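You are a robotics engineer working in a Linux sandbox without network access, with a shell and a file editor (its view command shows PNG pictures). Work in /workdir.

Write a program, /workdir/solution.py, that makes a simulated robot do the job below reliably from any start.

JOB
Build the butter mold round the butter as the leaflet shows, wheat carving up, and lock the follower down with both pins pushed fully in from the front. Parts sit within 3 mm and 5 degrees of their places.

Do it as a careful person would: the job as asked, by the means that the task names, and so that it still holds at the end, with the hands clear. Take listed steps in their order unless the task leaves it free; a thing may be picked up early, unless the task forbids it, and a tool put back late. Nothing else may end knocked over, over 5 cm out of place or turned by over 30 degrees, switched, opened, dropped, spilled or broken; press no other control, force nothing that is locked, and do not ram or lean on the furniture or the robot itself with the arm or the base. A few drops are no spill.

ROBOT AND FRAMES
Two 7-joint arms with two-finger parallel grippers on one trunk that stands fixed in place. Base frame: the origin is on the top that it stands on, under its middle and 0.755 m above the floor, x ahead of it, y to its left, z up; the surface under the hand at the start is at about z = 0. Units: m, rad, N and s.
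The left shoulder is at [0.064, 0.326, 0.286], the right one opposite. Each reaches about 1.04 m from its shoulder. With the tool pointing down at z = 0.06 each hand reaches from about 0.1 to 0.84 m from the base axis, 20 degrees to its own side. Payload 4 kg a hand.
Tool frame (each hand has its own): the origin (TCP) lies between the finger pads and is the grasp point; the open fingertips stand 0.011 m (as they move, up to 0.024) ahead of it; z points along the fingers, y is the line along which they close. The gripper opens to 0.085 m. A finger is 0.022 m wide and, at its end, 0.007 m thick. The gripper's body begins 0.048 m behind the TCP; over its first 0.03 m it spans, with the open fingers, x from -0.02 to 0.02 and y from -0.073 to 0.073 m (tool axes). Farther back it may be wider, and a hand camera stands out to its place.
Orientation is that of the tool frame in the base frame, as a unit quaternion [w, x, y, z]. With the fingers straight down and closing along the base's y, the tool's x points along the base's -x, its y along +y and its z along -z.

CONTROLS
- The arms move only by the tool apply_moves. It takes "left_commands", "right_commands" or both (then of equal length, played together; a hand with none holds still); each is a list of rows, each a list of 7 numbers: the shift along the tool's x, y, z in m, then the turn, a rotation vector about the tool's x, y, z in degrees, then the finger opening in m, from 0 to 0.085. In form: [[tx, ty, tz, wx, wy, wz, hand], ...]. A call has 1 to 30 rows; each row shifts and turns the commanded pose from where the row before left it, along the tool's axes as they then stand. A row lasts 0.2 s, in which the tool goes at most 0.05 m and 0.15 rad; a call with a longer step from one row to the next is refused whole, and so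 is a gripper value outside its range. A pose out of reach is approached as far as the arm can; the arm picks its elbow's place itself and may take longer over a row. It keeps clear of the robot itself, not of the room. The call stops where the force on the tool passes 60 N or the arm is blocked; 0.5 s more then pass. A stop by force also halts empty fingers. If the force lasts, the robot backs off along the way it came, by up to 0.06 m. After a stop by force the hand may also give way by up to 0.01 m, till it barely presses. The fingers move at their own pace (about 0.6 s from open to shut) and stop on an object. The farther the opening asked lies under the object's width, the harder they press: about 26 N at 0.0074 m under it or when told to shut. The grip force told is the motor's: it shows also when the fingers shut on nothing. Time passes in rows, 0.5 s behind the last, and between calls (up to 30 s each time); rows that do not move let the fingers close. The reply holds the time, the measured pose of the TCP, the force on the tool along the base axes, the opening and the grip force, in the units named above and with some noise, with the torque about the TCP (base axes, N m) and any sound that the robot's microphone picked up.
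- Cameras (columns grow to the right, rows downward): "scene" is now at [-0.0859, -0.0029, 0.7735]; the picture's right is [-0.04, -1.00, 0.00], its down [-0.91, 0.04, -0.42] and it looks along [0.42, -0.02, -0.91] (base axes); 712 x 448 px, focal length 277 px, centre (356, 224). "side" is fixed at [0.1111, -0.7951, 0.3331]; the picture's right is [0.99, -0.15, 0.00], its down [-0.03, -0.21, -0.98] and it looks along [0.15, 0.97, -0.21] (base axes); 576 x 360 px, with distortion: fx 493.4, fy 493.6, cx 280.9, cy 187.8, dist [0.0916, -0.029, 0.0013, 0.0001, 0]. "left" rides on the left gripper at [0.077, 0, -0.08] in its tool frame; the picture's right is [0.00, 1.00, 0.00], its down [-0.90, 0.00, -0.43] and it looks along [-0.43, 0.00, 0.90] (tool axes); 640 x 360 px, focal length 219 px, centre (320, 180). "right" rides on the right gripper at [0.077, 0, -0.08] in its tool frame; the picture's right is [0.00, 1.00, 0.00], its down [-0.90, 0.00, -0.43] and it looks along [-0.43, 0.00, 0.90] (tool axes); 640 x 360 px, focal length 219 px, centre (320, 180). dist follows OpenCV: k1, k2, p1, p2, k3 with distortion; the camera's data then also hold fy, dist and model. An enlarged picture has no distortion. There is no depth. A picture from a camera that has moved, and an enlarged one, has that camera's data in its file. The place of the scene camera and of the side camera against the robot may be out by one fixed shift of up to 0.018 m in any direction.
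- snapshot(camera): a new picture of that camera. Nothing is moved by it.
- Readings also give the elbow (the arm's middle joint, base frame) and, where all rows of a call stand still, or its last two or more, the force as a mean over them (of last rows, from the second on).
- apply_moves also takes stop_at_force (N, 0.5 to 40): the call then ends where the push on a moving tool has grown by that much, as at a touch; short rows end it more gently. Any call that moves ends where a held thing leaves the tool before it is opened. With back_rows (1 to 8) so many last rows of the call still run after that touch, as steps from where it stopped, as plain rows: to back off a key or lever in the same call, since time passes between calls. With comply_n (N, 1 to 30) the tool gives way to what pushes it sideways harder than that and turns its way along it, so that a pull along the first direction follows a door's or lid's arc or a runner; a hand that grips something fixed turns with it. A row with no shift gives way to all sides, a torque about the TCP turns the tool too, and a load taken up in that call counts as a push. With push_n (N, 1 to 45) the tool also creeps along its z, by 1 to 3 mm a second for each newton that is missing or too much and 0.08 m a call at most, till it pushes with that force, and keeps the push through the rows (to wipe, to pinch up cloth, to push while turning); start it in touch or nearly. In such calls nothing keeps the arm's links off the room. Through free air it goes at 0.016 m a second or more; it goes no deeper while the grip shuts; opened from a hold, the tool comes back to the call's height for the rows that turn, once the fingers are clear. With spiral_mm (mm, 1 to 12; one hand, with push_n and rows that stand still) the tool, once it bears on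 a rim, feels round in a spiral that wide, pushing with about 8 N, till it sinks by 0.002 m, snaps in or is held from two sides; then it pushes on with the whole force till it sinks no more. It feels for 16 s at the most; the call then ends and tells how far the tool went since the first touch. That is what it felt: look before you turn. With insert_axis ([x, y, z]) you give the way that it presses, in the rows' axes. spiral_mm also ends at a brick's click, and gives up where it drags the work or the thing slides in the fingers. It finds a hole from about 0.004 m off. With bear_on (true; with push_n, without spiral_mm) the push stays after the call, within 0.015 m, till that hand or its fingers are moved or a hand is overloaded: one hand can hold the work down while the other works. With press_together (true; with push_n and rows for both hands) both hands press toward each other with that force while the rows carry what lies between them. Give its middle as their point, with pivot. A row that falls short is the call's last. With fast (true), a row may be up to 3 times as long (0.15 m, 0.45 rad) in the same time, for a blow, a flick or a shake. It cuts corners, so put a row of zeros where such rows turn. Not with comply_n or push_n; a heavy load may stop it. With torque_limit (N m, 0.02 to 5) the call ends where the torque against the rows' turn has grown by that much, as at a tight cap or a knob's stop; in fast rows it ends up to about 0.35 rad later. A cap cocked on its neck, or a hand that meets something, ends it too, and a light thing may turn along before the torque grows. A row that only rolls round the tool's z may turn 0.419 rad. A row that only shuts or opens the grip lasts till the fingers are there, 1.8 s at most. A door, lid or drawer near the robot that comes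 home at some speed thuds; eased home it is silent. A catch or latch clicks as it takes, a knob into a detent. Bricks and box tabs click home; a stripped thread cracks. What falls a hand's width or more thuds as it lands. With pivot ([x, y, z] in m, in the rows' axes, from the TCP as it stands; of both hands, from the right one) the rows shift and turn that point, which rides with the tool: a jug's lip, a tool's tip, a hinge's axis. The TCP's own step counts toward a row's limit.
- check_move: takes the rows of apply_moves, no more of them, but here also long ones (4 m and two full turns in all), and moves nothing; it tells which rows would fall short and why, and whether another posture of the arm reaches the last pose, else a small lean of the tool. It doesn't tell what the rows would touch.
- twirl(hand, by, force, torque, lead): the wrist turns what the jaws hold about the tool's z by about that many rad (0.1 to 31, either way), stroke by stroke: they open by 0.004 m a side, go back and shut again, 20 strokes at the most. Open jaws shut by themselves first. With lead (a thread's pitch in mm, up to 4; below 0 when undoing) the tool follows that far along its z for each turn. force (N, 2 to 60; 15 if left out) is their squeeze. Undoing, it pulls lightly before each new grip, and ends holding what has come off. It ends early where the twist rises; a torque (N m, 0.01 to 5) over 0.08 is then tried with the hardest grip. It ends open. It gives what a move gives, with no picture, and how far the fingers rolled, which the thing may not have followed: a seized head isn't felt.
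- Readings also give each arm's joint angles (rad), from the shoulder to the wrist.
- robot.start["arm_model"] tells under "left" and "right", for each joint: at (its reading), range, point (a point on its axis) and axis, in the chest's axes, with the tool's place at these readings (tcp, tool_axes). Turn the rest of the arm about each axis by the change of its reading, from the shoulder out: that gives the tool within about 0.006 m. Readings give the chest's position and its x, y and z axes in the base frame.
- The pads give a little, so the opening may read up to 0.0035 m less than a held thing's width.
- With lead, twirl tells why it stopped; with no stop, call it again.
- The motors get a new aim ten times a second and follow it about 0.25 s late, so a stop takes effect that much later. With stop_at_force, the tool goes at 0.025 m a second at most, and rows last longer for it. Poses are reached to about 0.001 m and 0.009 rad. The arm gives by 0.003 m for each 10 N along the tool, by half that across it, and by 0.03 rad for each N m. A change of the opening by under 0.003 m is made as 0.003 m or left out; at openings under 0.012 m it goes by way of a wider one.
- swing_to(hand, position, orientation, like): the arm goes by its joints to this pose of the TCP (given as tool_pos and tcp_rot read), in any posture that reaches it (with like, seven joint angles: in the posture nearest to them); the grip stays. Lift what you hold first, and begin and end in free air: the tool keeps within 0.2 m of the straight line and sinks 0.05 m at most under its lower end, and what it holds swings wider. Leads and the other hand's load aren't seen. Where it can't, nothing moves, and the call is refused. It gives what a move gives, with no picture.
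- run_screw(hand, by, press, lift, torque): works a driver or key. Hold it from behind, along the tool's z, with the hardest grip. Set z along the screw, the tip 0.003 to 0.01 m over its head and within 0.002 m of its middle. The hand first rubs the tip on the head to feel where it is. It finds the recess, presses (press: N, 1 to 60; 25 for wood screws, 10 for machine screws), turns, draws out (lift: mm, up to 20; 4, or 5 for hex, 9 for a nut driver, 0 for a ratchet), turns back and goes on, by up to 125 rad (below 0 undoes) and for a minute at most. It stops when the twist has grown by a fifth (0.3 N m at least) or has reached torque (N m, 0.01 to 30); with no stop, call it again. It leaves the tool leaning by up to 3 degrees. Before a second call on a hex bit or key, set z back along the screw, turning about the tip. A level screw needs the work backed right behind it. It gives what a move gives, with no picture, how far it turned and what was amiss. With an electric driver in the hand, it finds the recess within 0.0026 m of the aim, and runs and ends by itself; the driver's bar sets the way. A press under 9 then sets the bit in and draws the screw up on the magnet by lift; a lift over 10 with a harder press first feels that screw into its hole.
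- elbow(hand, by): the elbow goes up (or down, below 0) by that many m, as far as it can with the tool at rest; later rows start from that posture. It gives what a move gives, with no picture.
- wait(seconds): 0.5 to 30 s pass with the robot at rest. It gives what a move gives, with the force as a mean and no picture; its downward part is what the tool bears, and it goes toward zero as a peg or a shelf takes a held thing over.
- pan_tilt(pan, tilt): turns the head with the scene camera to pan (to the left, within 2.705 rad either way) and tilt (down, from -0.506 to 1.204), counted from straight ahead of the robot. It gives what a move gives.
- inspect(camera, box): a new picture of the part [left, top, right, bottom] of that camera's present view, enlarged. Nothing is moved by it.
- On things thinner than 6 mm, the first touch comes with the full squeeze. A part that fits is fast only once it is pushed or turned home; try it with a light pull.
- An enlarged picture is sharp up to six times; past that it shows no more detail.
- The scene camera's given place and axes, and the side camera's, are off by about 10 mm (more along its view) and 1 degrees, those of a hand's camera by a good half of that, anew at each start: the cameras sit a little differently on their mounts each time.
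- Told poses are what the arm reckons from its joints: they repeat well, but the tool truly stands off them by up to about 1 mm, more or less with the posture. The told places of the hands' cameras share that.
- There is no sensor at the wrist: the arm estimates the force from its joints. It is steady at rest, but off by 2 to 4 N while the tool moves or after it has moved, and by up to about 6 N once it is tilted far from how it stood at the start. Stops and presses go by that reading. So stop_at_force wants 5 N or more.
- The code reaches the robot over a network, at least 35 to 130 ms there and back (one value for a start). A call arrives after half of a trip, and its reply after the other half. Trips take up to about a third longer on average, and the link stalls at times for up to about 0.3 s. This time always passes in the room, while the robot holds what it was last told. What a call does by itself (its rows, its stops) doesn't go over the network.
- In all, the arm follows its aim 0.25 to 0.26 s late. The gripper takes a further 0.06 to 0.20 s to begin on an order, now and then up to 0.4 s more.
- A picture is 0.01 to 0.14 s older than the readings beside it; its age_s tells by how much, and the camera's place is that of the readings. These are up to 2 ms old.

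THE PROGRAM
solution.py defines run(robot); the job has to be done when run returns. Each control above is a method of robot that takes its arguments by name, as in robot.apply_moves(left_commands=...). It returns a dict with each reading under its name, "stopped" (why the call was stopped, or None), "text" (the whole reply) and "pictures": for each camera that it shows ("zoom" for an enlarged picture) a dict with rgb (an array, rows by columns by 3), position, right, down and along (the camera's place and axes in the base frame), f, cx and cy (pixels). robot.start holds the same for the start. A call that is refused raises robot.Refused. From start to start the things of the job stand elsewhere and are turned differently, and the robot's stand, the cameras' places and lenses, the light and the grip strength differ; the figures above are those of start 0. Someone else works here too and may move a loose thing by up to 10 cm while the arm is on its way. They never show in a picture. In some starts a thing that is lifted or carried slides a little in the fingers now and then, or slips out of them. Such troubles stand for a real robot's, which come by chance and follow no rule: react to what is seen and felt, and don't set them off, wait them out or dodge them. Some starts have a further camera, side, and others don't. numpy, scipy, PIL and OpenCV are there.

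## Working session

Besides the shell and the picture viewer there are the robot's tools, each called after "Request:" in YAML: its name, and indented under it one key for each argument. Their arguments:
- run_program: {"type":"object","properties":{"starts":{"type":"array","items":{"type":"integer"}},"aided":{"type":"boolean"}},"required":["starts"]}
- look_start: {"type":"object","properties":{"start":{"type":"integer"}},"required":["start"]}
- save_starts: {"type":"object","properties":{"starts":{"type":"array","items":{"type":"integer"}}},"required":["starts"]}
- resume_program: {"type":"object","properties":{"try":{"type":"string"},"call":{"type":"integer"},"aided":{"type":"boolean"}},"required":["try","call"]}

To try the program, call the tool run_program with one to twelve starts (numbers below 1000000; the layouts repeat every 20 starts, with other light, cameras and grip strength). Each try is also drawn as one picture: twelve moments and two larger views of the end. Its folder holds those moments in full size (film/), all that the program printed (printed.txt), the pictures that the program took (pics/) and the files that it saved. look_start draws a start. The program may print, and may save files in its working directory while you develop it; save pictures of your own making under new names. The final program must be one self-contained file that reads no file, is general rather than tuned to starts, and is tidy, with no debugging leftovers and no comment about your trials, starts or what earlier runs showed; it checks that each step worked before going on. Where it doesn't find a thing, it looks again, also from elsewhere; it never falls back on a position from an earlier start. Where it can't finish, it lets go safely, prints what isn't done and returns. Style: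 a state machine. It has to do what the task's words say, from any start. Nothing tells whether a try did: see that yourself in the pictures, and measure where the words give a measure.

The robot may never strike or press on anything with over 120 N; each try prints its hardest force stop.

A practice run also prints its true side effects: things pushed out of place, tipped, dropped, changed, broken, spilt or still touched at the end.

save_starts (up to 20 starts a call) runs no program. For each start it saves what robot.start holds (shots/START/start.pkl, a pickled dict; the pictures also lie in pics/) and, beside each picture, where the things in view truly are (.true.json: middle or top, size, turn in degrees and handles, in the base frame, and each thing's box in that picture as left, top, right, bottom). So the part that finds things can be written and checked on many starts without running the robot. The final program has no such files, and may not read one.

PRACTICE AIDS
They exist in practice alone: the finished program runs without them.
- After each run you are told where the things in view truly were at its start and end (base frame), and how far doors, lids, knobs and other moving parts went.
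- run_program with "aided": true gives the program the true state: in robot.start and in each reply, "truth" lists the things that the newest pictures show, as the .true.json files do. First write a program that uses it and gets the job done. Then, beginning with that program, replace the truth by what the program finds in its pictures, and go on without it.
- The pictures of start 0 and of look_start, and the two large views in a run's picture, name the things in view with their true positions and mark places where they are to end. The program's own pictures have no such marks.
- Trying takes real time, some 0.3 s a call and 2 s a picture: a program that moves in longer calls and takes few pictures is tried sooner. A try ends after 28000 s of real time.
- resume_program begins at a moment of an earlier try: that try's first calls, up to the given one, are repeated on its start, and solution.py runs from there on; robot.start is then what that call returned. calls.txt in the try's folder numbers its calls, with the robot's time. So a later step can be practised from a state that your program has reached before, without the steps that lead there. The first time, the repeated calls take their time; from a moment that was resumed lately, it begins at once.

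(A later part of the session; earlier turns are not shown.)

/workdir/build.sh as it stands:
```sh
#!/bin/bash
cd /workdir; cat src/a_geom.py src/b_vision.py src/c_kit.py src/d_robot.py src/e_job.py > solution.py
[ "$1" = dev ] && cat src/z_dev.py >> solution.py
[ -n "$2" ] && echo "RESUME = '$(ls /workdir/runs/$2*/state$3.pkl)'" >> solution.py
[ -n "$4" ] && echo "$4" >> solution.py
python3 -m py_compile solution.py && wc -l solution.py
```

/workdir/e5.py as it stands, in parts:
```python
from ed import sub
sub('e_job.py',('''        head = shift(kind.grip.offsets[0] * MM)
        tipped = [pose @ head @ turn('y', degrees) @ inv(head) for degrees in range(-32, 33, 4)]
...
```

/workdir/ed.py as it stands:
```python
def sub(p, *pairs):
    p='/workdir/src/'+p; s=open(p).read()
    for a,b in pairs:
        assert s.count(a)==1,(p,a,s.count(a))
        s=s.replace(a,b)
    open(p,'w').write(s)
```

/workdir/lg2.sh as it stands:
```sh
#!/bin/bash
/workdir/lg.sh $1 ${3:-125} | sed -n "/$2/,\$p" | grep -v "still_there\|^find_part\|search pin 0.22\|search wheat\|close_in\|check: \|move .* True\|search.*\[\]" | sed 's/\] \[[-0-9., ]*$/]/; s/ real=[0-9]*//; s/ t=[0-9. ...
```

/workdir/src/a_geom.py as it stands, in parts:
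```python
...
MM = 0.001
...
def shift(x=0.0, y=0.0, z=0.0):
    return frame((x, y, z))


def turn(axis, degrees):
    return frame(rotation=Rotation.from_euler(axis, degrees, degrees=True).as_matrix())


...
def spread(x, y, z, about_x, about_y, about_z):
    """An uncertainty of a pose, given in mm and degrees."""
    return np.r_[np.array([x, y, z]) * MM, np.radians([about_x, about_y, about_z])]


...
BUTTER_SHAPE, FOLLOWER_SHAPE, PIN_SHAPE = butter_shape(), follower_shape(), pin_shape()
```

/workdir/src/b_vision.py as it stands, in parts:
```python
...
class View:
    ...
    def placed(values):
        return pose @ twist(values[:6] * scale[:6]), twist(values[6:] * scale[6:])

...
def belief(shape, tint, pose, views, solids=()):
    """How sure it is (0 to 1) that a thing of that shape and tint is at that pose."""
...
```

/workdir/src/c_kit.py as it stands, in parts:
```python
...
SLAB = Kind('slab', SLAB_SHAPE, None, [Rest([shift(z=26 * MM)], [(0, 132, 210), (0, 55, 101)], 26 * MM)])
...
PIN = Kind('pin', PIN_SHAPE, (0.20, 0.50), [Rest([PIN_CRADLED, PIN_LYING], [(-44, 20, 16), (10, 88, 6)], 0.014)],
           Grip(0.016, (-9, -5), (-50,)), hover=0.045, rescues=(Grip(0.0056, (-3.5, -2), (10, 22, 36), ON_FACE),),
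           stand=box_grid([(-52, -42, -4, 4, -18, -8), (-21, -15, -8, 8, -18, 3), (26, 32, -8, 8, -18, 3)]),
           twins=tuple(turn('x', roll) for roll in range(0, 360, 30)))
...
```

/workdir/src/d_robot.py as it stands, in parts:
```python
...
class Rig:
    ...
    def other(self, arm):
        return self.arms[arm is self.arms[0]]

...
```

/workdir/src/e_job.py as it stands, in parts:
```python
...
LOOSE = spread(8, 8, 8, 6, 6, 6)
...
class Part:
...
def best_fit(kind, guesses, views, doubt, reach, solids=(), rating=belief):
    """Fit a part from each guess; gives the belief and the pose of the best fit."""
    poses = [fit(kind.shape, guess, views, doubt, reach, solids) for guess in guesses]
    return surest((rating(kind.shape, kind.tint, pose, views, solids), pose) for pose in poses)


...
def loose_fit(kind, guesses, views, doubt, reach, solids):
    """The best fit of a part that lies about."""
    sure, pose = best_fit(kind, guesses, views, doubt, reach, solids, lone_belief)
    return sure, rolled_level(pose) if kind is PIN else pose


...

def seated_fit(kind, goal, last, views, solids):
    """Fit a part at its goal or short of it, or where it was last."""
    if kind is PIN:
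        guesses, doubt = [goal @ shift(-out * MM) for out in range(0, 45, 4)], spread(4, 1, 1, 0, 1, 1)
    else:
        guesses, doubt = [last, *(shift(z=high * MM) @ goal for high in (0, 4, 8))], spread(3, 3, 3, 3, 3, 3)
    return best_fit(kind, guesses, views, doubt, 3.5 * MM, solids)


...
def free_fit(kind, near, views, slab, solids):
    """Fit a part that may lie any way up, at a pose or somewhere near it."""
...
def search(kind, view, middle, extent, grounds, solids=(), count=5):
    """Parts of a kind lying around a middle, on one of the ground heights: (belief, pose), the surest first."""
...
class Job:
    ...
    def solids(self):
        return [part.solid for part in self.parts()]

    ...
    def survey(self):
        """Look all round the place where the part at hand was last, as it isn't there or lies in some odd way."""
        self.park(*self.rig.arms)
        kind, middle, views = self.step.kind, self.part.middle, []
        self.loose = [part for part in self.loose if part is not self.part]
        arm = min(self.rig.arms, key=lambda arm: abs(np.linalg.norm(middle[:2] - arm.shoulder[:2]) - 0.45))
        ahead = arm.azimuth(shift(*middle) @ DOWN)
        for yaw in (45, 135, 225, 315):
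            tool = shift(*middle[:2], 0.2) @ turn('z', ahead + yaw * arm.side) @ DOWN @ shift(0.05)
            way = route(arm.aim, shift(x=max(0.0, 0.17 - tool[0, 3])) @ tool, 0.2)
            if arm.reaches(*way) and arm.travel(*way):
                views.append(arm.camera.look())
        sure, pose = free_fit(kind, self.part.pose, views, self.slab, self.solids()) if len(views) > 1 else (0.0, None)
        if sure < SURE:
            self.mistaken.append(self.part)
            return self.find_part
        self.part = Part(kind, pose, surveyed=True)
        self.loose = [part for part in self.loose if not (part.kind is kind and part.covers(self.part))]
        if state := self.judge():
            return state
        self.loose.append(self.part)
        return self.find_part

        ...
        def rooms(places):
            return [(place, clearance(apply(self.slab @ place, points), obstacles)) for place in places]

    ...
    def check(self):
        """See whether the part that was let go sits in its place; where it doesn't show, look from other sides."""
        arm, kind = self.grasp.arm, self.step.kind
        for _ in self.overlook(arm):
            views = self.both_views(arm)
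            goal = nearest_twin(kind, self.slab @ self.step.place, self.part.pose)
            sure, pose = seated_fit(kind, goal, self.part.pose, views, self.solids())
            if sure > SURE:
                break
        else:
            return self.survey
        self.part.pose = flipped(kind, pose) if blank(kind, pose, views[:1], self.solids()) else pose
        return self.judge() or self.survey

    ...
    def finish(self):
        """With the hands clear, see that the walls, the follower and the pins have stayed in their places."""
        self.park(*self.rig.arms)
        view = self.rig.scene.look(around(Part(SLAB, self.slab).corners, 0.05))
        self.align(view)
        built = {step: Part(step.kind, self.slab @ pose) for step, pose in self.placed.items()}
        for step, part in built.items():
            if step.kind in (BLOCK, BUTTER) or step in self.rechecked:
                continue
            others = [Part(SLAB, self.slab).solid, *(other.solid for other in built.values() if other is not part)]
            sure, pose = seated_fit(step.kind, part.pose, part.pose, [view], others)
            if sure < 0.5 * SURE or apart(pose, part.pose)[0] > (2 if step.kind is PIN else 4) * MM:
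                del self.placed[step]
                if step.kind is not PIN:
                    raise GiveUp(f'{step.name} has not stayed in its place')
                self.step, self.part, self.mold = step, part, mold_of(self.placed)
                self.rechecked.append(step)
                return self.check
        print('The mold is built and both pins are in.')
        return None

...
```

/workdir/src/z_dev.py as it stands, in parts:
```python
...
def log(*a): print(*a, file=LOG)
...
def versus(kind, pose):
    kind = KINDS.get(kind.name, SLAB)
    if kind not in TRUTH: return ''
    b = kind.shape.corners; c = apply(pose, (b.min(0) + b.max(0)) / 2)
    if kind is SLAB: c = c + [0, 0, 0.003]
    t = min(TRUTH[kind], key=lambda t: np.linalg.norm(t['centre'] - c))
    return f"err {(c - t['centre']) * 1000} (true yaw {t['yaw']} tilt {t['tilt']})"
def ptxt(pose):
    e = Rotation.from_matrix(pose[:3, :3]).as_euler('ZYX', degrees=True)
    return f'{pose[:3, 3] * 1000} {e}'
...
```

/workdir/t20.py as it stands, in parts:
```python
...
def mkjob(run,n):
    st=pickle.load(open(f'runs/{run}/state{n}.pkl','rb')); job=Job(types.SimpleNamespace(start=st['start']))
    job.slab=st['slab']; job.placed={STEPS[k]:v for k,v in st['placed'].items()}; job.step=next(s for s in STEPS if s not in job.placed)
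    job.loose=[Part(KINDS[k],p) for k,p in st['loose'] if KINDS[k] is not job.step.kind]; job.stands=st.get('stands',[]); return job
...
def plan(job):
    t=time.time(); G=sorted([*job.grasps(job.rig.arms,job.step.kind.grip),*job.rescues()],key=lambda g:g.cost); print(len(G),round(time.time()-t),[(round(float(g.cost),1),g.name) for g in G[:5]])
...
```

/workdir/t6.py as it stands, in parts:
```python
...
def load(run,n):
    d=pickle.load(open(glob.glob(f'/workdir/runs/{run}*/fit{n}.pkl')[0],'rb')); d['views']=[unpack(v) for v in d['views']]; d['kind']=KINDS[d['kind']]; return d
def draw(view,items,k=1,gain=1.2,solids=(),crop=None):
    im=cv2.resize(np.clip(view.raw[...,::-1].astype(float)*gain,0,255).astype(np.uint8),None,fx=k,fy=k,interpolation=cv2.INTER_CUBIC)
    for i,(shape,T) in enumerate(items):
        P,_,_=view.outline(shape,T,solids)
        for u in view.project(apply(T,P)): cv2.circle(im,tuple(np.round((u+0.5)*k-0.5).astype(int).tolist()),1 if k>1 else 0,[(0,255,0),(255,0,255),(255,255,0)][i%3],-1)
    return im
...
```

```bash
cd /workdir && grep -v "measure_mold mold 0.[789]\|still_there\|search" runs/045_start125/log.txt | sed 's/(true yaw/(/; s/  */ /g; s/\[ /[/g; s/ \]/]/g; s/ real=[0-9]*//' | cut -c1-150 | head -90
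```

```text
find_part #352 t=612.6 the left pin 
plan_grasp #357 t=626.2 
approach #358 t=626.2 ('left', -50, 0, 180, 0) 
 [1] approach pin 0.53 [204.5 -191.5 29.7] [-0.4 0.7 -0.] err [18.5 -1.5 -0.3] ( -90.0 tilt 90)
 [2] approach pin 0.79 [0.75, 0.84] [184.1 -191.5 29.4] [0.1 -1.2 0.] err [-1.9 -1.5 -0.6] ( -90.0 tilt 90)
take #362 t=636.0 ('[184.1 -191.5 29.4] [0.1 -1.2 0.]', 'err [-1.9 -1.5 -0.6] ( -90.0 tilt 90)') 
 move left True off [0.5 -0. -0.4] 0.3 [0.0, 0.4, -0.7] 
 [3] take pin 0.86 [183.9 -191.4 29.9] [-0.2 -1.4 0.] err [-2.1 -1.4 -0.1] ( -90.0 tilt 90)
carry #365 t=639.7 (0.0159, 31.2)
insert #369 t=647.4 (0.0159, 30.5)
 [5] measure_hold pin 0.80 [0.74, 0.87] [114.9 10. 133.] [1.1 1.1 0.] err [-2.1 -1. 0.] ( -89.0 tilt 91)
 [7] measure_hold pin 0.81 [0.77, 0.87] [115.1 9.1 86.8] [-0.3 -0.3 0.2] err [-0.9 -0.9 -0.2] ( -90.0 tilt 90)
SABOTAGE miss (0, 0, -5)
 #376 apply_moves stopped: stopped in row 4 (left hand): the force on the tool changed by as much as was asked; the comman
 move left False off [-10.2 -0.2 -0.8] 0.1 [-0.8, 0.9, -0.4] 
slide_in False
 [9] measure_hold pin 0.75 [0.72, 0.78] [113.2 8.7 91.] [-0.7 -3.8 0.3] err [-1.8 -1.3 1.] ( -91.0 tilt 86)
SABOTAGE miss 0
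 move left True off [-0.6 -0.2 0.4] 0.3 [0.1, 0.1, -1.0] 
 [11] measure_hold pin 0.75 [0.71, 0.78] [131.6 8.7 86.9] [0. -0.1 0.3] err [-1.4 -1.3 -0.1] ( -90.0 tilt 90)
 move left True off [-0.6 -0.2 -0.5] 0.3 [-1.3, 0.5, -1.3] 
slide_in True
let_go #383 t=663.4 
check #386 t=667.5 
 [13] check pin 0.62 [0.62, 0.63] [195.4 9.2 87.4] [0.4 -1.1 0.2] err [-0.6 -1.8 1.4] ( -90.0 tilt 89)
SABOTAGE no push
find_part #390 t=671.2 the right pin 
plan_grasp #394 t=682.6 
 check: left: row 6, 7, 8 (row 6: the arm would meet the other arm; short by 0.005 m and 0.0 rad; another posture of t
 check: left: row 10, 11, 12, 13 (row 10: the arm would meet the other arm; short by 0.036 m and 0.0 rad; another post
approach #397 t=682.6 ('left', -50, 20, 180, 0) 
 [14] approach pin 0.70 [190.6 -267.3 28.2] [-0. -0.6 0.] err [4.6 -2.3 -1.8] ( -90.0 tilt 90)
 [15] approach pin 0.45 [0.63, 0.2] [178.7 -271.2 17.5] [-2.3 7.8 0.] err [-8.3 -6.2 -12.5] ( -89.0 tilt 90)
survey #401 t=693.3 
 check: left: row 3, 4, 5, 6 (row 3: the arm would meet the other arm; short by 0.007 m and 0.157 rad; no clear postur
 check: left: row 4, 5, 6, 7 (row 4: the arm would meet the other arm; short by 0.013 m and 0.733 rad; another posture
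 free_fit took 9
 [16] survey pin 0.80 [0.86, 0.75] [185.1 -267.3 28.] [1.4 -0.5 0.] err [-1.9 -2.3 -2.] ( -89.0 tilt 90)
find_part #413 t=720.4 the right pin 
 swing left [1.33, -0.757, 1.454, 1.696, 0.194, 1.642, -1.449] -> [-0.553, 0.218, 0.384, 1.684, -0.37, 1.74, -0.527]
plan_grasp #416 t=740.7 
 check: left: row 6, 7, 8 (row 6: the arm would meet the other arm; short by 0.011 m and 0.0 rad; another posture of t
 check: left: row 10, 11, 12, 13 (row 10: the arm would meet the other arm; short by 0.035 m and 0.0 rad; another post
approach #419 t=740.7 ('left', -50, 20, 180, 0) 
 move left False off [-2.8 0.3 3.] 0.4 [0.1, 0.6, 0.0] [1.025, 0.84, -0.442, 1.272, -0.009, 1.148, -1.356]
 [17] approach pin 0.84 [184.1 -267.4 29.3] [2.5 -2.8 0.] err [-2.9 -2.4 -0.7] ( -89.0 tilt 90)
 [18] approach pin 0.81 [0.76, 0.86] [185.5 -266.8 30.9] [1.6 -0.3 0.] err [-1.5 -1.8 0.9] ( -89.0 tilt 90)
take #424 t=751.3 ('[185.5 -266.8 30.9] [1.6 -0.3 0.]', 'err [-1.5 -1.8 0.9] ( -89.0 tilt 90)') 
 move left True off [-0.2 -0.4 -0.3] 0.4 [0.5, 0.4, 0.5] 
 [19] take pin 0.87 [186.6 -266.7 31.8] [1.3 -0.1 0.] err [-0.4 -1.7 1.8] ( -89.0 tilt 90)
carry #427 t=754.9 (0.0159, 31.0)
insert #431 t=762.7 (0.0159, 30.7)
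 [20] measure_mold mold 0.00 [213.7 -21.4 38.8] [-0.1 -0. 0.2] err [-1.3 -1.4 0.8] ( -90.0 tilt 0)
 [21] measure_hold pin 0.82 [0.83, 0.81] [113.8 -53.3 133.4] [-0.3 0.3 0.1] err [-1.2 -1.3 0.4] ( -90.0 tilt 90)
 [22] measure_mold mold 0.00 [213.7 -21.4 38.8] [-0.1 -0. 0.2] err [-1.3 -1.4 0.8] ( -90.0 tilt 0)
 [23] measure_hold pin 0.80 [0.81, 0.8] [113.4 -52.3 87.8] [-0.3 0.5 0.1] err [-0.6 -1.3 0.8] ( -90.0 tilt 90)
SABOTAGE miss (0, 0, 5)
 #438 apply_moves stopped: stopped in row 4 (left hand): the force on the tool changed by as much as was asked; the comman
 move left False off [-10.1 0.4 0.4] 0.1 [-1.1, 1.6, -1.3] 
slide_in False
 [24] measure_mold mold 0.00 [213.7 -21.4 38.8] [-0.1 -0. 0.2] err [-1.3 -1.4 0.8] ( -90.0 tilt 0)
 [25] measure_hold pin 0.82 [0.84, 0.79] [113.7 -53. 90.3] [0. -2.9 0.2] err [-1.3 -2. 1.3] ( -93.0 tilt 87)
SABOTAGE miss (0, 5, 0)
 #443 apply_moves stopped: stopped in row 4 (left hand): the force on the tool changed by as much as was asked; the comman
 move left False off [-10. 0.8 -0.3] 0.6 [-1.1, 0.1, -1.4] 
slide_in False
 [26] measure_mold mold 0.00 [213.7 -21.4 38.8] [-0.1 -0. 0.2] err [-1.3 -1.4 0.8] ( -90.0 tilt 0)
 [27] measure_hold pin 0.83 [0.88, 0.78] [113.2 -52.7 88.4] [0.2 -1.9 0.2] err [-0.8 -1.7 0.4] ( -92.0 tilt 88)
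SABOTAGE miss 0
 move left True off [0.3 -0.7 -0.3] 0.3 [-0.6, 0.6, -1.0] 
 [28] measure_mold mold 0.65 [214.2 -23.1 38.8] [-0.1 -0. 0.2] err [-0.7 -3. 0.8] ( -90.0 tilt 0)
 [29] measure_hold pin 0.88 [0.89, 0.88] [131.1 -52.8 86.4] [0.4 -0. 0.2] err [-1.9 -1.8 -0.6] ( -90.0 tilt 90)
 move left True off [-0.5 0. -0.3] 0.3 [0.4, 0.3, -0.3] 
slide_in True
let_go #450 t=797.7 
check #453 t=801.5 
 [31] check pin 0.52 [0.52, 0.46] [190.4 -52.8 87.1] [0.3 -0.7 0.1] err [0.4 -1.8 1.1] ( -93.0 tilt 87)
push_pin #457 t=805.7 
 move left True off [-1.3 0.7 0.1] 0.2 [-1.0, 0.5, -0.6] 
check #463 t=820.0 
 [33] check pin 0.59 [0.56, 0.6] [207.6 -52.4 86.9] [-0. 0.3 0.1] err [-1.4 -1.4 0.9] ( -90.0 tilt 90)
finish #467 t=823.5 
 [34] finish end wall 0.85 [213.8 -78.1 29.7] [0.1 0.6 0.6] err [-1.9 -1.4 -0.3] ( 0.0 tilt 0)
 [35] finish end wall 0.89 [213.9 36.1 30.3] [-179.5 -0.5 -0.9] err [-1.8 -1.4 0.3] ( 0.0 tilt 0)
 [36] finish side wall 0.98 [248.8 -20.6 28.9] [90.2 -0.7 0.1] err [-0.1 -1. -1.1] ( -90.0 tilt 0)
 [37] finish side wall 0.95 [181.3 -21.4 28.8] [90.2 -0.6 -0.4] err [0. -1.8 -1.3] ( 90.0 tilt 0)
 [38] finish follower 0.71 [212.6 -20.9 76.2] [-89.9 0.7 0.2] err [-3.5 -1.2 4.2] ( 90.0 tilt 0)
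 [39] finish pin 0.63 [194.1 9.3 88.] [0.7 0. 0.1] err [-1.9 -1.7 2.] ( -90.0 tilt 89)
check #471 t=834.8 
 [41] check pin 0.64 [0.58, 0.67] [195. 9. 87.5] [0.6 -1.3 0.1] err [-1. -2. 1.5] ( -90.0 tilt 89)
```

```bash
cd /workdir && cat > t37.py <<'E'
import re,glob,numpy as np
np.set_printoptions(precision=1,suppress=True,linewidth=200)
rows=[]
for run in sorted(glob.glob('runs/0[34][0-9]_*')):
    last=None; step=''
    for l in open(run+'/log.txt'):
        if l.startswith('find_part'): step=l.split('real=')[1].split(None,1)[1].strip()[:16]
        if l.startswith('approach'): last=None
        m=re.search(r'measure_mold mold ([01]\.\d\d).*err \[(.*?)\]',l)
        if m:
            s=float(m[1]); e=np.array(m[2].split(),float)
            rows.append((run[5:],step,s,e,None if last is None else e-last))
            if s>0.5: last=e
for lo,hi in ((0.5,0.6),(0.6,0.7),(0.7,0.8),(0.8,0.87),(0.87,1.01)):
    for pin in (0,1):
        R=[r for r in rows if lo<r[2]<=hi and ('pin' in r[1])==pin]
        if R:
            E=np.array([r[3] for r in R]); D=np.array([r[4] for r in R if r[4] is not None]).reshape(-1,3)
            print(lo,hi,'pin' if pin else 'oth',len(R),'rms',np.sqrt((E**2).mean(0)),'max',abs(E).max(0),'jump max',abs(D).max(0,initial=0),'rms',np.sqrt((D**2).mean(0)) if len(D) else '')
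E
python3 t37.py
```

```text
0.5 0.6 oth 25 rms [1.1 1.5 1.3] max [1.8 2.7 3.4] jump max [1.  1.8 1.2] rms [0.4 0.8 0.4]
0.5 0.6 pin 7 rms [1.8 0.3 0.7] max [2.4 0.5 0.8] jump max [0.6 0.2 0.3] rms [0.3 0.1 0.2]
0.6 0.7 oth 39 rms [1.  1.1 1. ] max [1.5 1.8 2.6] jump max [0.6 1.  1.2] rms [0.2 0.3 0.3]
0.6 0.7 pin 1 rms [0.7 3.  0.8] max [0.7 3.  0.8] jump max [0. 0. 0.] rms 
0.7 0.8 oth 33 rms [1.  1.1 0.3] max [1.7 2.2 0.8] jump max [0.6 0.9 0.5] rms [0.3 0.3 0.2]
0.7 0.8 pin 23 rms [1.2 1.6 0.7] max [2.2 3.  1.6] jump max [0.7 1.4 1.3] rms [0.3 0.4 0.4]
0.8 0.87 oth 116 rms [1.2 1.2 0.4] max [2.4 2.7 1. ] jump max [0.8 0.6 0.5] rms [0.3 0.2 0.2]
0.8 0.87 pin 29 rms [1.1 1.4 0.6] max [1.9 2.3 1.4] jump max [1.1 1.6 1. ] rms [0.5 0.5 0.4]
0.87 1.01 oth 163 rms [1.1 1.2 0.3] max [2.6 2.7 0.9] jump max [0.6 0.5 0.7] rms [0.2 0.2 0.2]
0.87 1.01 pin 43 rms [1.2 1.5 0.7] max [2.  2.7 1.5] jump max [1.  1.5 1.2] rms [0.4 0.4 0.5]
```

```bash
cd /workdir && cat > e6.py <<'E'
from ed import sub
sub('e_job.py',
('''def seated_fit(kind, goal, last, views, solids):
    """Fit a part at its goal or short of it, or where it was last."""
    if kind is PIN:
        guesses, doubt = [goal @ shift(-out * MM) for out in range(0, 45, 4)], spread(4, 1, 1, 0, 1, 1)
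    else:
        guesses, doubt = [last, *(shift(z=high * MM) @ goal for high in (0, 4, 8))], spread(3, 3, 3, 3, 3, 3)
    return best_fit(kind, guesses, views, doubt, 3.5 * MM, solids)
''','''def seated_fit(kind, goal, others, views, doubt, solids):
    """Fit a part at its goal or at other likely poses; a pin, anywhere on its way in."""
    if kind is PIN:
        others, doubt = [goal @ shift(-out * MM) for out in range(4, 45, 4)], spread(4, 1, 1, 0, 1, 1)
    return best_fit(kind, [goal, *others], views, doubt, 3.5 * MM, solids)
'''),
('''            sure, pose = seated_fit(kind, goal, self.part.pose, views, self.solids())
''','''            others = [self.part.pose, shift(z=4 * MM) @ goal, shift(z=8 * MM) @ goal]
            sure, pose = seated_fit(kind, goal, others, views, spread(3, 3, 3, 3, 3, 3), self.solids())
'''),
('''            others = [Part(SLAB, self.slab).solid, *(other.solid for other in built.values() if other is not part)]
            sure, pose = seated_fit(step.kind, part.pose, part.pose, [view], others)
''','''            solids = [Part(SLAB, self.slab).solid, *(other.solid for other in built.values() if other is not part)]
            sure, pose = seated_fit(step.kind, part.pose, [], [view], spread(2, 2, 1, 1, 1, 1), solids)
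'''))
E
python3 e6.py; cat > t38.py <<'E'
from t20 import *
job=mkjob('044_start125',392)
for n in (115,120):
    d=load('044_start125',n); S=list(d['solids'])
    for fix in (0,1):
        if fix: S=[(shift(-0.014)@p,b) if (b.shape==PIN_SHAPE.bulk.shape and np.allclose(b,PIN_SHAPE.bulk)) else (p,b) for p,b in S]
        s,p=free_fit(PIN,d['guesses'],d['views'],S[0][0],S); print(n,fix,round(s,2),ptxt(p),[(t['centre'],t['tilt'],t['yaw']) for t in d['truth']])
    t=[t for t in d['truth'] if t['tilt']<60][0]
    g=shift(*t['centre'])@turn('z',23)@turn('y',-62)
    s,p=loose_fit(PIN,[shift(*t['centre'])@turn('z',a)@turn('y',-62) for a in (-23,23,45,67)],d['views'],LOOSE,7*MM,S); print(' from truth',round(s,2),ptxt(p),[round(belief(PIN_SHAPE,PIN.tint,p,[v],S),2) for v in d['views']])
    if n==115:
        cv2.imwrite('v/a.png',np.vstack([np.hstack([draw(v,[(PIN_SHAPE,p)],1,solids=S) for v in d['views'][i:i+2]]) for i in (0,2)]))
        job.part=Part(PIN,p,True); rooms(job); plan(job)
E
python3 t38.py
```

```text
115 0 0.42 [186.68   8.9   87.87] [ 0.76 -3.65  0.  ] [([0.194, 0.01, 0.086], 89, -89.0), ([0.153, -0.047, 0.062], 28, -113.0)]
115 1 0.67 [151.81 -48.37  62.63] [ 14.96 -61.55  -0.  ] [([0.194, 0.01, 0.086], 89, -89.0), ([0.153, -0.047, 0.062], 28, -113.0)]
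 from truth 0.66 [151.8  -48.37  62.6 ] [ 15.   -61.55   0.  ] [np.float64(0.59), np.float64(0.8), np.float64(0.33), np.float64(0.69)]
0 [(4.5, 4.8, 10.0, -2.0, 45.0, 180.0, 3.0), (4.5, 4.8, 10.0, -2.0, 45.0, 0.0, 3.0), (4.4, 4.8, 10.0, -2.0, 20.0, 180.0, 3.0)]
510 1 [(1.2, ('left', 10, 0)), (1.2, ('left', 10, 0)), (1.3, ('left', 10, 0)), (1.3, ('left', 10, 0)), (1.4, ('left', 10, 0))]
120 0 0.23 [181.71 -64.19 102.37] [-87.26   3.89  -0.  ] [([0.194, 0.01, 0.086], 89, -89.0), ([0.153, -0.047, 0.062], 28, -113.0)]
120 1 0.23 [181.71 -64.19 102.37] [-87.26   3.89  -0.  ] [([0.194, 0.01, 0.086], 89, -89.0), ([0.153, -0.047, 0.062], 28, -113.0)]
 from truth 0.69 [151.93 -47.87  62.69] [ 15.86 -61.41   0.  ] [np.float64(0.85), np.float64(0.0), np.float64(0.61), np.float64(0.29)]
```

View /workdir/v/a.png

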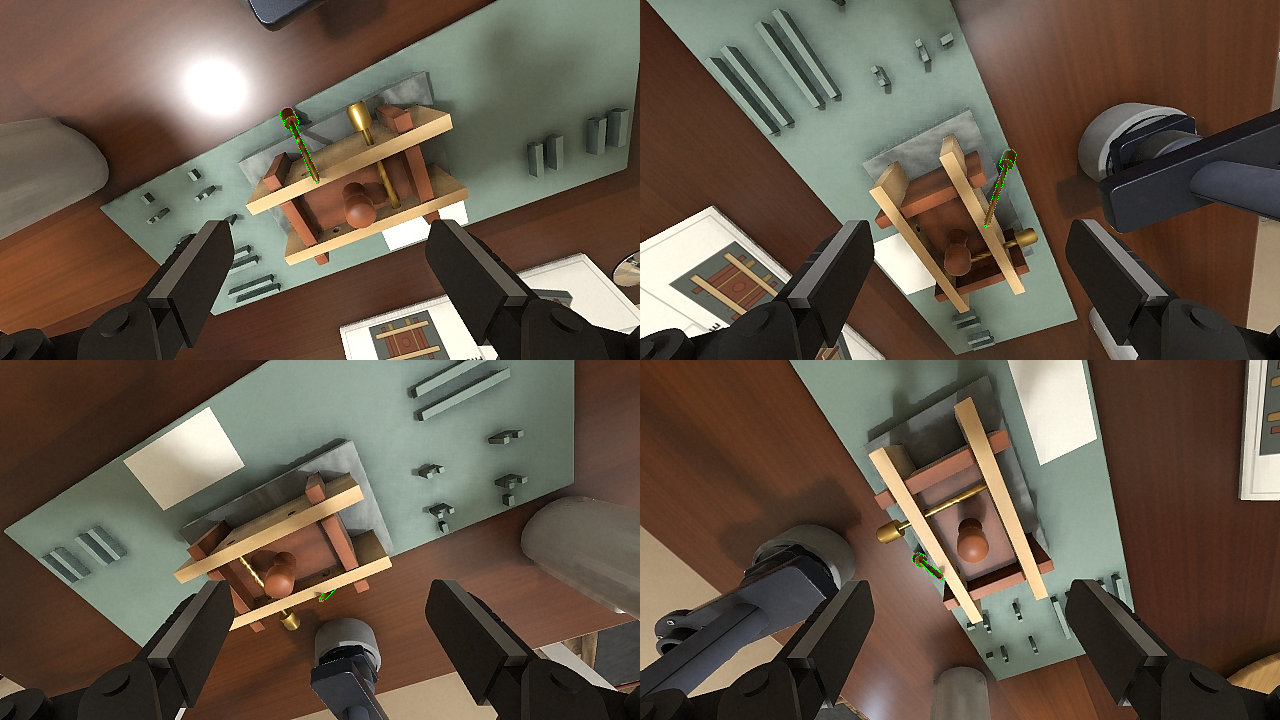

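```bash
cd /workdir && cat > e7.py <<'E'
from ed import sub
sub('e_job.py',
('''        sure, pose = free_fit(kind, self.part.pose, views, self.slab, self.solids()) if len(views) > 1 else (0.0, None)
''','''        slid_out = [(self.slab @ pose @ shift(-0.018), PIN_SHAPE.bulk) for step, pose in self.placed.items()
                    if step.kind is PIN]
        solids = self.solids() + slid_out
        sure, pose = free_fit(kind, self.part.pose, views, self.slab, solids) if len(views) > 1 else (0.0, None)
'''))
E
python3 e7.py; ./build.sh dev
```

```text
1881 solution.py
```

Request:
run_program:
  starts: [301,327,348,370,392,415,437,459]
  aided: true

```text
start 301: the program ran to its end; ended at 677 s after 381 calls; force stops 0; side effects: none; picture: runs/046_start301/film.png
truly, at the start (base frame, m): carved wheat block middle [0.188, 0.265, 0.018], turned -97.0 degrees; short end wall middle [0.305, 0.265, 0.046], turned 0.0 degrees; long side wall middle [0.28, -0.235, 0.046], turned -90.0 degrees; locking pin middle [0.186, -0.19, 0.03], turned -90.0 degrees; short end wall middle [0.305, 0.2, 0.046], turned 0.0 degrees; long side wall middle [0.345, -0.235, 0.046], turned -90.0 degrees; locking pin middle [0.186, -0.265, 0.03], turned -90.0 degrees; worked butter middle [0.338, 0.045, 0.023], turned -90.0 degrees; follower middle [0.25, 0.135, 0.039], turned 0.0 degrees; dinner candle middle [0.602, 0.371, 0.238], turned 63.0 degrees; leaflet middle [0.615, 0.05, 0.133], turned -90.0 degrees; candlestick middle [0.601, 0.37, 0.07], turned -122.0 degrees; butter making board middle [0.25, -0.02, 0.017], turned -90.0 degrees; soapstone slab middle [0.215, -0.02, 0.028], turned -90.0 degrees; dinner candle middle [0.645, 0.539, 0.238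], turned 95.0 degrees
truly, at the end (base frame, m): carved wheat block middle [0.215, -0.02, 0.044], turned -90.0 degrees; short end wall middle [0.216, 0.037, 0.064], turned 0.0 degrees; long side wall middle [0.249, -0.02, 0.064], turned -90.0 degrees; locking pin middle [0.209, 0.011, 0.086], turned -90.0 degrees; short end wall middle [0.216, -0.077, 0.064], turned 0.0 degrees; long side wall middle [0.181, -0.02, 0.064], turned -90.0 degrees; locking pin middle [0.209, -0.052, 0.086], turned -90.0 degrees; worked butter middle [0.216, -0.02, 0.061], turned -89.0 degrees; follower middle [0.216, -0.02, 0.099], turned 90.0 degrees; dinner candle middle [0.602, 0.371, 0.238], turned 63.0 degrees; dinner candle middle [0.645, 0.539, 0.238], turned 95.0 degrees; serving turntable middle [0.591, -0.567, 0.022], turned to -0.0 degrees (shut 0.0, open 360.0); candlestick middle [0.601, 0.37, 0.07], turned -122.0 degrees
truly, parts that move: serving turntable turns from 0 (shut) to 360 (open) degrees: -0 at the start, -0 to -0 on the way, -0 at the end
The mold is built and both pins are in.
{'find_part': 10, 'approach': 10, 'carry': 9, 'dropped': 0, 'put_back': 0, 'push_pin': 2, 'hand_over': 0, 'survey': 1} 1021

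start 327: the program ran to its end; ended at 1536 s after 773 calls; force stops 0; side effects: none; picture: runs/046_start327/film.png
truly, at the start (base frame, m): carved wheat block middle [0.225, 0.18, 0.018], turned -90.0 degrees; short end wall middle [0.355, 0.215, 0.046], turned 0.0 degrees; long side wall middle [0.33, -0.285, 0.046], turned -90.0 degrees; locking pin middle [0.236, -0.24, 0.03], turned -90.0 degrees; short end wall middle [0.355, 0.15, 0.046], turned 0.0 degrees; long side wall middle [0.395, -0.285, 0.046], turned -90.0 degrees; locking pin middle [0.236, -0.315, 0.03], turned -90.0 degrees; worked butter middle [0.388, -0.005, 0.023], turned -90.0 degrees; follower middle [0.3, 0.085, 0.039], turned 0.0 degrees; dinner candle middle [0.648, 0.319, 0.238], turned 73.0 degrees; leaflet middle [0.665, 0.0, 0.133], turned -90.0 degrees; candlestick middle [0.648, 0.318, 0.07], turned -111.0 degrees; butter making board middle [0.3, -0.07, 0.017], turned -90.0 degrees; soapstone slab middle [0.265, -0.07, 0.028], turned -90.0 degrees; dinner candle middle [0.661, 0.495, 0.238], turned 91.0 degrees
truly, at the end (base frame, m): carved wheat block middle [0.265, -0.07, 0.044], turned -90.0 degrees; short end wall middle [0.265, -0.018, 0.07], turned 0.0 degrees; long side wall middle [0.289, -0.198, 0.078], turned -89.0 degrees; locking pin middle [0.223, -0.243, 0.042], turned -87.0 degrees; short end wall middle [0.287, -0.167, 0.048], turned -2.0 degrees; long side wall middle [0.395, -0.285, 0.046], turned -90.0 degrees; locking pin middle [0.236, -0.315, 0.03], turned -90.0 degrees; worked butter middle [0.262, -0.074, 0.061], turned -89.0 degrees; follower middle [0.3, 0.085, 0.039], turned 0.0 degrees; dinner candle middle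 [0.661, 0.495, 0.238], turned 91.0 degrees; dinner candle middle [0.648, 0.319, 0.238], turned 73.0 degrees
truly, parts that move: serving turntable turns from 0 (shut) to 360 (open) degrees: -0 at the start, -0 to -0 on the way, -0 at the end
Stopped: the back wall could not be found or put in. Not done: the back wall, the front wall, the follower, the left pin, the right pin
{'find_part': 15, 'approach': 14, 'carry': 14, 'dropped': 0, 'put_back': 9, 'push_pin': 0, 'hand_over': 0, 'survey': 10} 2658

start 348: the program ran to its end; ended at 874 s after 540 calls; force stops 0; side effects: none; picture: runs/046_start348/film.png
truly, at the start (base frame, m): carved wheat block middle [0.18, 0.229, 0.018], turned -37.0 degrees; short end wall middle [0.355, 0.315, 0.046], turned 0.0 degrees; long side wall middle [0.33, -0.185, 0.046], turned -90.0 degrees; locking pin middle [0.236, -0.14, 0.03], turned -90.0 degrees; short end wall middle [0.355, 0.25, 0.046], turned 0.0 degrees; long side wall middle [0.395, -0.185, 0.046], turned -90.0 degrees; locking pin middle [0.236, -0.215, 0.03], turned -90.0 degrees; worked butter middle [0.388, 0.095, 0.023], turned -90.0 degrees; follower middle [0.308, 0.203, 0.039], turned -180.0 degrees; dinner candle middle [0.687, 0.421, 0.238], turned 84.0 degrees; leaflet middle [0.665, 0.1, 0.133], turned -90.0 degrees; butter making board middle [0.3, 0.03, 0.017], turned -90.0 degrees; soapstone slab middle [0.265, 0.03, 0.028], turned -90.0 degrees; dinner candle middle [0.637, 0.571, 0.238], turned 77.0 degrees; candlestick middle [0.687, 0.42, 0.07], turned -101.0 degrees; candlestick middle [0.637, 0.569, 0.07], turned -107.0 degrees
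truly, at the end (base frame, m): carved wheat block middle [0.265, 0.03, 0.044], turned 90.0 degrees; short end wall middle [0.266, 0.087, 0.064], turned 0.0 degrees; long side wall middle [0.299, 0.03, 0.064], turned -90.0 degrees; locking pin middle [0.259, 0.06, 0.086], turned -90.0 degrees; short end wall middle [0.266, -0.027, 0.064], turned 0.0 degrees; long side wall middle [0.231, 0.03, 0.064], turned -90.0 degrees; locking pin middle [0.259, -0.002, 0.086], turned -90.0 degrees; worked butter middle [0.265, 0.03, 0.061], turned -90.0 degrees; follower middle [0.266, 0.03, 0.099], turned -90.0 degrees; dinner candle middle [0.637, 0.571, 0.238], turned 77.0 degrees; dinner candle middle [0.687, 0.421, 0.238], turned 84.0 degrees; salt shaker middle [0.623, -0.585, 0.06], turned -81.0 degrees
truly, parts that move: serving turntable turns from 0 (shut) to 360 (open) degrees: -0 at the start, -0 to -0 on the way, -0 at the end
The mold is built and both pins are in.
{'find_part': 11, 'approach': 11, 'carry': 11, 'dropped': 0, 'put_back': 1, 'push_pin': 2, 'hand_over': 0, 'survey': 2} 1356

start 370: the program ran to its end; ended at 678 s after 376 calls; force stops 0; side effects: none; picture: runs/046_start370/film.png
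truly, at the start (base frame, m): carved wheat block middle [0.173, 0.215, 0.018], turned -104.0 degrees; short end wall middle [0.305, 0.215, 0.046], turned 0.0 degrees; long side wall middle [0.28, -0.285, 0.046], turned -90.0 degrees; locking pin middle [0.186, -0.24, 0.03], turned -90.0 degrees; short end wall middle [0.305, 0.15, 0.046], turned 0.0 degrees; long side wall middle [0.345, -0.285, 0.046], turned -90.0 degrees; locking pin middle [0.186, -0.315, 0.03], turned -90.0 degrees; worked butter middle [0.338, -0.005, 0.023], turned -90.0 degrees; follower middle [0.25, 0.085, 0.039], turned 0.0 degrees; dinner candle middle [0.589, 0.354, 0.238], turned 76.0 degrees; leaflet middle [0.615, 0.0, 0.133], turned -90.0 degrees; candlestick middle [0.589, 0.353, 0.07], turned -108.0 degrees; butter making board middle [0.25, -0.07, 0.017], turned -90.0 degrees; dinner candle middle [0.609, 0.486, 0.238], turned 101.0 degrees; soapstone slab middle [0.215, -0.07, 0.028], turned -90.0 degrees; candlestick middle [0.609, 0.485, 0.07], turned -83.0 degrees
truly, at the end (base frame, m): carved wheat block middle [0.215, -0.07, 0.044], turned -90.0 degrees; short end wall middle [0.216, -0.013, 0.064], turned 0.0 degrees; long side wall middle [0.249, -0.07, 0.064], turned -90.0 degrees; locking pin middle [0.209, -0.039, 0.086], turned -90.0 degrees; short end wall middle [0.216, -0.127, 0.064], turned 0.0 degrees; long side wall middle [0.181, -0.07, 0.064], turned -90.0 degrees; locking pin middle [0.209, -0.101, 0.086], turned -90.0 degrees; worked butter middle [0.215, -0.072, 0.061], turned -90.0 degrees; follower middle [0.215, -0.07, 0.099], turned 90.0 degrees; dinner candle middle [0.589, 0.354, 0.238], turned 76.0 degrees; dinner candle middle [0.609,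 0.486, 0.238], turned 101.0 degrees; salt shaker middle [0.516, -0.629, 0.06], turned -83.0 degrees; serving turntable middle [0.528, -0.52, 0.022], turned to -0.0 degrees (shut 0.0, open 360.0); pepper shaker middle [0.567, -0.623, 0.06], turned -83.0 degrees; candlestick middle [0.589, 0.353, 0.07], turned -108.0 degrees; candlestick middle [0.609, 0.485, 0.07], turned -83.0 degrees
truly, parts that move: serving turntable turns from 0 (shut) to 360 (open) degrees: -0 at the start, -0 to -0 on the way, -0 at the end
The mold is built and both pins are in.
{'find_part': 10, 'approach': 10, 'carry': 9, 'dropped': 0, 'put_back': 0, 'push_pin': 2, 'hand_over': 0, 'survey': 1} 1036

start 392: the program ran to its end; ended at 644 s after 395 calls; force stops 0; side effects: none; picture: runs/046_start392/film.png
truly, at the start (base frame, m): carved wheat block middle [0.174, 0.244, 0.018], turned -158.0 degrees; short end wall middle [0.355, 0.315, 0.046], turned 0.0 degrees; long side wall middle [0.33, -0.185, 0.046], turned -90.0 degrees; locking pin middle [0.236, -0.14, 0.03], turned -90.0 degrees; short end wall middle [0.355, 0.25, 0.046], turned 0.0 degrees; long side wall middle [0.395, -0.185, 0.046], turned -90.0 degrees; locking pin middle [0.236, -0.215, 0.03], turned -90.0 degrees; worked butter middle [0.388, 0.095, 0.023], turned -90.0 degrees; follower middle [0.3, 0.185, 0.039], turned 0.0 degrees; dinner candle middle [0.661, 0.455, 0.238], turned 100.0 degrees; candlestick middle [0.661, 0.454, 0.07], turned -84.0 degrees; candlestick middle [0.704, 0.578, 0.07], turned -93.0 degrees; butter making board middle [0.3, 0.03, 0.017], turned -90.0 degrees; soapstone slab middle [0.265, 0.03, 0.028], turned -90.0 degrees; leaflet middle [0.665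, 0.1, 0.133], turned -90.0 degrees
truly, at the end (base frame, m): carved wheat block middle [0.265, 0.03, 0.044], turned -90.0 degrees; short end wall middle [0.266, 0.087, 0.064], turned 0.0 degrees; long side wall middle [0.299, 0.03, 0.064], turned -90.0 degrees; locking pin middle [0.259, 0.061, 0.086], turned -90.0 degrees; short end wall middle [0.266, -0.027, 0.064], turned 0.0 degrees; long side wall middle [0.231, 0.03, 0.064], turned -90.0 degrees; locking pin middle [0.259, -0.001, 0.086], turned -90.0 degrees; worked butter middle [0.265, 0.029, 0.061], turned -90.0 degrees; follower middle [0.265, 0.03, 0.099], turned 90.0 degrees; dinner candle middle [0.661, 0.455, 0.238], turned 100.0 degrees; salt shaker middle [0.595, -0.628, 0.06], turned -101.0 degrees; dinner candle middle [0.703, 0.579, 0.238], turned 91.0 degrees
truly, parts that move: serving turntable turns from 0 (shut) to 360 (open) degrees: -0 at the start, -0 to -0 on the way, -0 at the end
The mold is built and both pins are in.
{'find_part': 9, 'approach': 11, 'carry': 9, 'dropped': 0, 'put_back': 0, 'push_pin': 2, 'hand_over': 0, 'survey': 0} 1030

start 415: the program ran to its end; ended at 621 s after 351 calls; force stops 0; side effects: none; picture: runs/046_start415/film.png
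truly, at the start (base frame, m): carved wheat block middle [0.169, 0.215, 0.017], turned -129.0 degrees; short end wall middle [0.355, 0.315, 0.046], turned 0.0 degrees; long side wall middle [0.33, -0.185, 0.046], turned -90.0 degrees; locking pin middle [0.236, -0.14, 0.03], turned -90.0 degrees; short end wall middle [0.355, 0.25, 0.046], turned 0.0 degrees; long side wall middle [0.395, -0.185, 0.046], turned -90.0 degrees; locking pin middle [0.236, -0.215, 0.03], turned -90.0 degrees; worked butter middle [0.388, 0.095, 0.023], turned -90.0 degrees; follower middle [0.3, 0.185, 0.039], turned 0.0 degrees; dinner candle middle [0.655, 0.387, 0.238], turned 110.0 degrees; dinner candle middle [0.694, 0.58, 0.238], turned 86.0 degrees; butter making board middle [0.3, 0.03, 0.017], turned -90.0 degrees; soapstone slab middle [0.265, 0.03, 0.028], turned -90.0 degrees; leaflet middle [0.665, 0.1, 0.133], turned -90.0 degrees; candlestick middle [0.656, 0.386, 0.07], turned -74.0 degrees; candlestick middle [0.694, 0.579, 0.07], turned -99.0 degrees
truly, at the end (base frame, m): carved wheat block middle [0.265, 0.029, 0.044], turned -90.0 degrees; short end wall middle [0.266, 0.087, 0.064], turned 0.0 degrees; long side wall middle [0.299, 0.029, 0.064], turned -90.0 degrees; locking pin middle [0.259, -0.002, 0.086], turned -90.0 degrees; short end wall middle [0.266, -0.027, 0.064], turned 0.0 degrees; long side wall middle [0.231, 0.029, 0.064], turned -90.0 degrees; locking pin middle [0.259, 0.06, 0.086], turned -90.0 degrees; worked butter middle [0.265, 0.03, 0.061], turned -90.0 degrees; follower middle [0.266, 0.03, 0.099], turned -90.0 degrees; dinner candle middle [0.655, 0.387, 0.238], turned 110.0 degrees; salt shaker middle [0.561, -0.527, 0.06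], turned -125.0 degrees; pepper shaker middle [0.603, -0.556, 0.06], turned -125.0 degrees; dinner candle middle [0.694, 0.58, 0.238], turned 86.0 degrees
truly, parts that move: serving turntable turns from 0 (shut) to 360 (open) degrees: -0 at the start, -0 to -0 on the way, -0 at the end
The mold is built and both pins are in.
{'find_part': 9, 'approach': 10, 'carry': 9, 'dropped': 0, 'put_back': 0, 'push_pin': 2, 'hand_over': 0, 'survey': 0} 963

start 437: the program ran to its end; ended at 622 s after 386 calls; force stops 0; side effects: none; picture: runs/046_start437/film.png
truly, at the start (base frame, m): carved wheat block middle [0.207, 0.237, 0.018], turned 59.0 degrees; short end wall middle [0.355, 0.215, 0.046], turned 0.0 degrees; long side wall middle [0.33, -0.285, 0.046], turned -90.0 degrees; locking pin middle [0.236, -0.24, 0.03], turned -90.0 degrees; short end wall middle [0.355, 0.15, 0.046], turned 0.0 degrees; long side wall middle [0.395, -0.285, 0.046], turned -90.0 degrees; locking pin middle [0.236, -0.315, 0.03], turned -90.0 degrees; worked butter middle [0.38, -0.043, 0.023], turned 82.0 degrees; follower middle [0.3, 0.085, 0.039], turned 0.0 degrees; dinner candle middle [0.674, 0.329, 0.238], turned 101.0 degrees; leaflet middle [0.665, 0.0, 0.133], turned -90.0 degrees; soapstone slab middle [0.265, -0.07, 0.028], turned -90.0 degrees; candlestick middle [0.674, 0.327, 0.07], turned -84.0 degrees; butter making board middle [0.3, -0.07, 0.017], turned -90.0 degrees; dinner candle middle [0.68, 0.473, 0.238], turned 95.0 degrees
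truly, at the end (base frame, m): carved wheat block middle [0.265, -0.07, 0.044], turned 90.0 degrees; short end wall middle [0.266, -0.013, 0.064], turned 0.0 degrees; long side wall middle [0.299, -0.07, 0.064], turned -90.0 degrees; locking pin middle [0.259, -0.04, 0.086], turned -90.0 degrees; short end wall middle [0.266, -0.127, 0.064], turned 0.0 degrees; long side wall middle [0.231, -0.07, 0.064], turned -90.0 degrees; locking pin middle [0.259, -0.102, 0.086], turned -90.0 degrees; worked butter middle [0.265, -0.07, 0.061], turned 90.0 degrees; follower middle [0.265, -0.07, 0.099], turned -90.0 degrees; dinner candle middle [0.68, 0.473, 0.238], turned 95.0 degrees; dinner candle middle [0.674, 0.329, 0.238], turned 101.0 degrees
truly, parts that move: serving turntable turns from 0 (shut) to 360 (open) degrees: -0 at the start, -0 to -0 on the way, -0 at the end
The mold is built and both pins are in.
{'find_part': 9, 'approach': 10, 'carry': 9, 'dropped': 0, 'put_back': 0, 'push_pin': 2, 'hand_over': 0, 'survey': 0} 958

start 459: the program ran to its end; ended at 603 s after 342 calls; force stops 0; side effects: none; picture: runs/046_start459/film.png
truly, at the start (base frame, m): carved wheat block middle [0.18, 0.289, 0.018], turned 28.0 degrees; short end wall middle [0.305, 0.265, 0.046], turned 0.0 degrees; long side wall middle [0.28, -0.235, 0.046], turned -90.0 degrees; locking pin middle [0.186, -0.19, 0.03], turned -90.0 degrees; short end wall middle [0.305, 0.2, 0.046], turned 0.0 degrees; long side wall middle [0.345, -0.235, 0.046], turned -90.0 degrees; locking pin middle [0.186, -0.265, 0.03], turned -90.0 degrees; worked butter middle [0.338, 0.045, 0.023], turned -90.0 degrees; follower middle [0.25, 0.135, 0.039], turned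 0.0 degrees; leaflet middle [0.615, 0.05, 0.133], turned -90.0 degrees; dinner candle middle [0.635, 0.397, 0.238], turned 77.0 degrees; butter making board middle [0.25, -0.02, 0.017], turned -90.0 degrees; soapstone slab middle [0.215, -0.02, 0.028], turned -90.0 degrees; dinner candle middle [0.641, 0.53, 0.238], turned 102.0 degrees; candlestick middle [0.635, 0.396, 0.07], turned -108.0 degrees
truly, at the end (base frame, m): carved wheat block middle [0.215, -0.021, 0.044], turned 90.0 degrees; short end wall middle [0.216, 0.037, 0.064], turned 0.0 degrees; long side wall middle [0.249, -0.021, 0.064], turned -90.0 degrees; locking pin middle [0.209, 0.01, 0.086], turned -90.0 degrees; short end wall middle [0.216, -0.077, 0.064], turned 0.0 degrees; long side wall middle [0.181, -0.021, 0.064], turned -90.0 degrees; locking pin middle [0.209, -0.051, 0.086], turned -90.0 degrees; worked butter middle [0.215, -0.021, 0.061], turned -90.0 degrees; follower middle [0.216, -0.02, 0.099], turned 90.0 degrees; dinner candle middle [0.635, 0.397, 0.238], turned 77.0 degrees; dinner candle middle [0.641, 0.53, 0.238], turned 102.0 degrees; salt shaker middle [0.521, -0.569, 0.06], turned -96.0 degrees; pepper shaker middle [0.572, -0.574, 0.06], turned -96.0 degrees; serving turntable middle [0.557, -0.465, 0.022], turned to -0.0 degrees (shut 0.0, open 360.0)
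truly, parts that move: serving turntable turns from 0 (shut) to 360 (open) degrees: -0 at the start, -0 to -0 on the way, -0 at the end
The mold is built and both pins are in.
{'find_part': 9, 'approach': 10, 'carry': 9, 'dropped': 0, 'put_back': 0, 'push_pin': 2, 'hand_over': 0, 'survey': 0} 943
```

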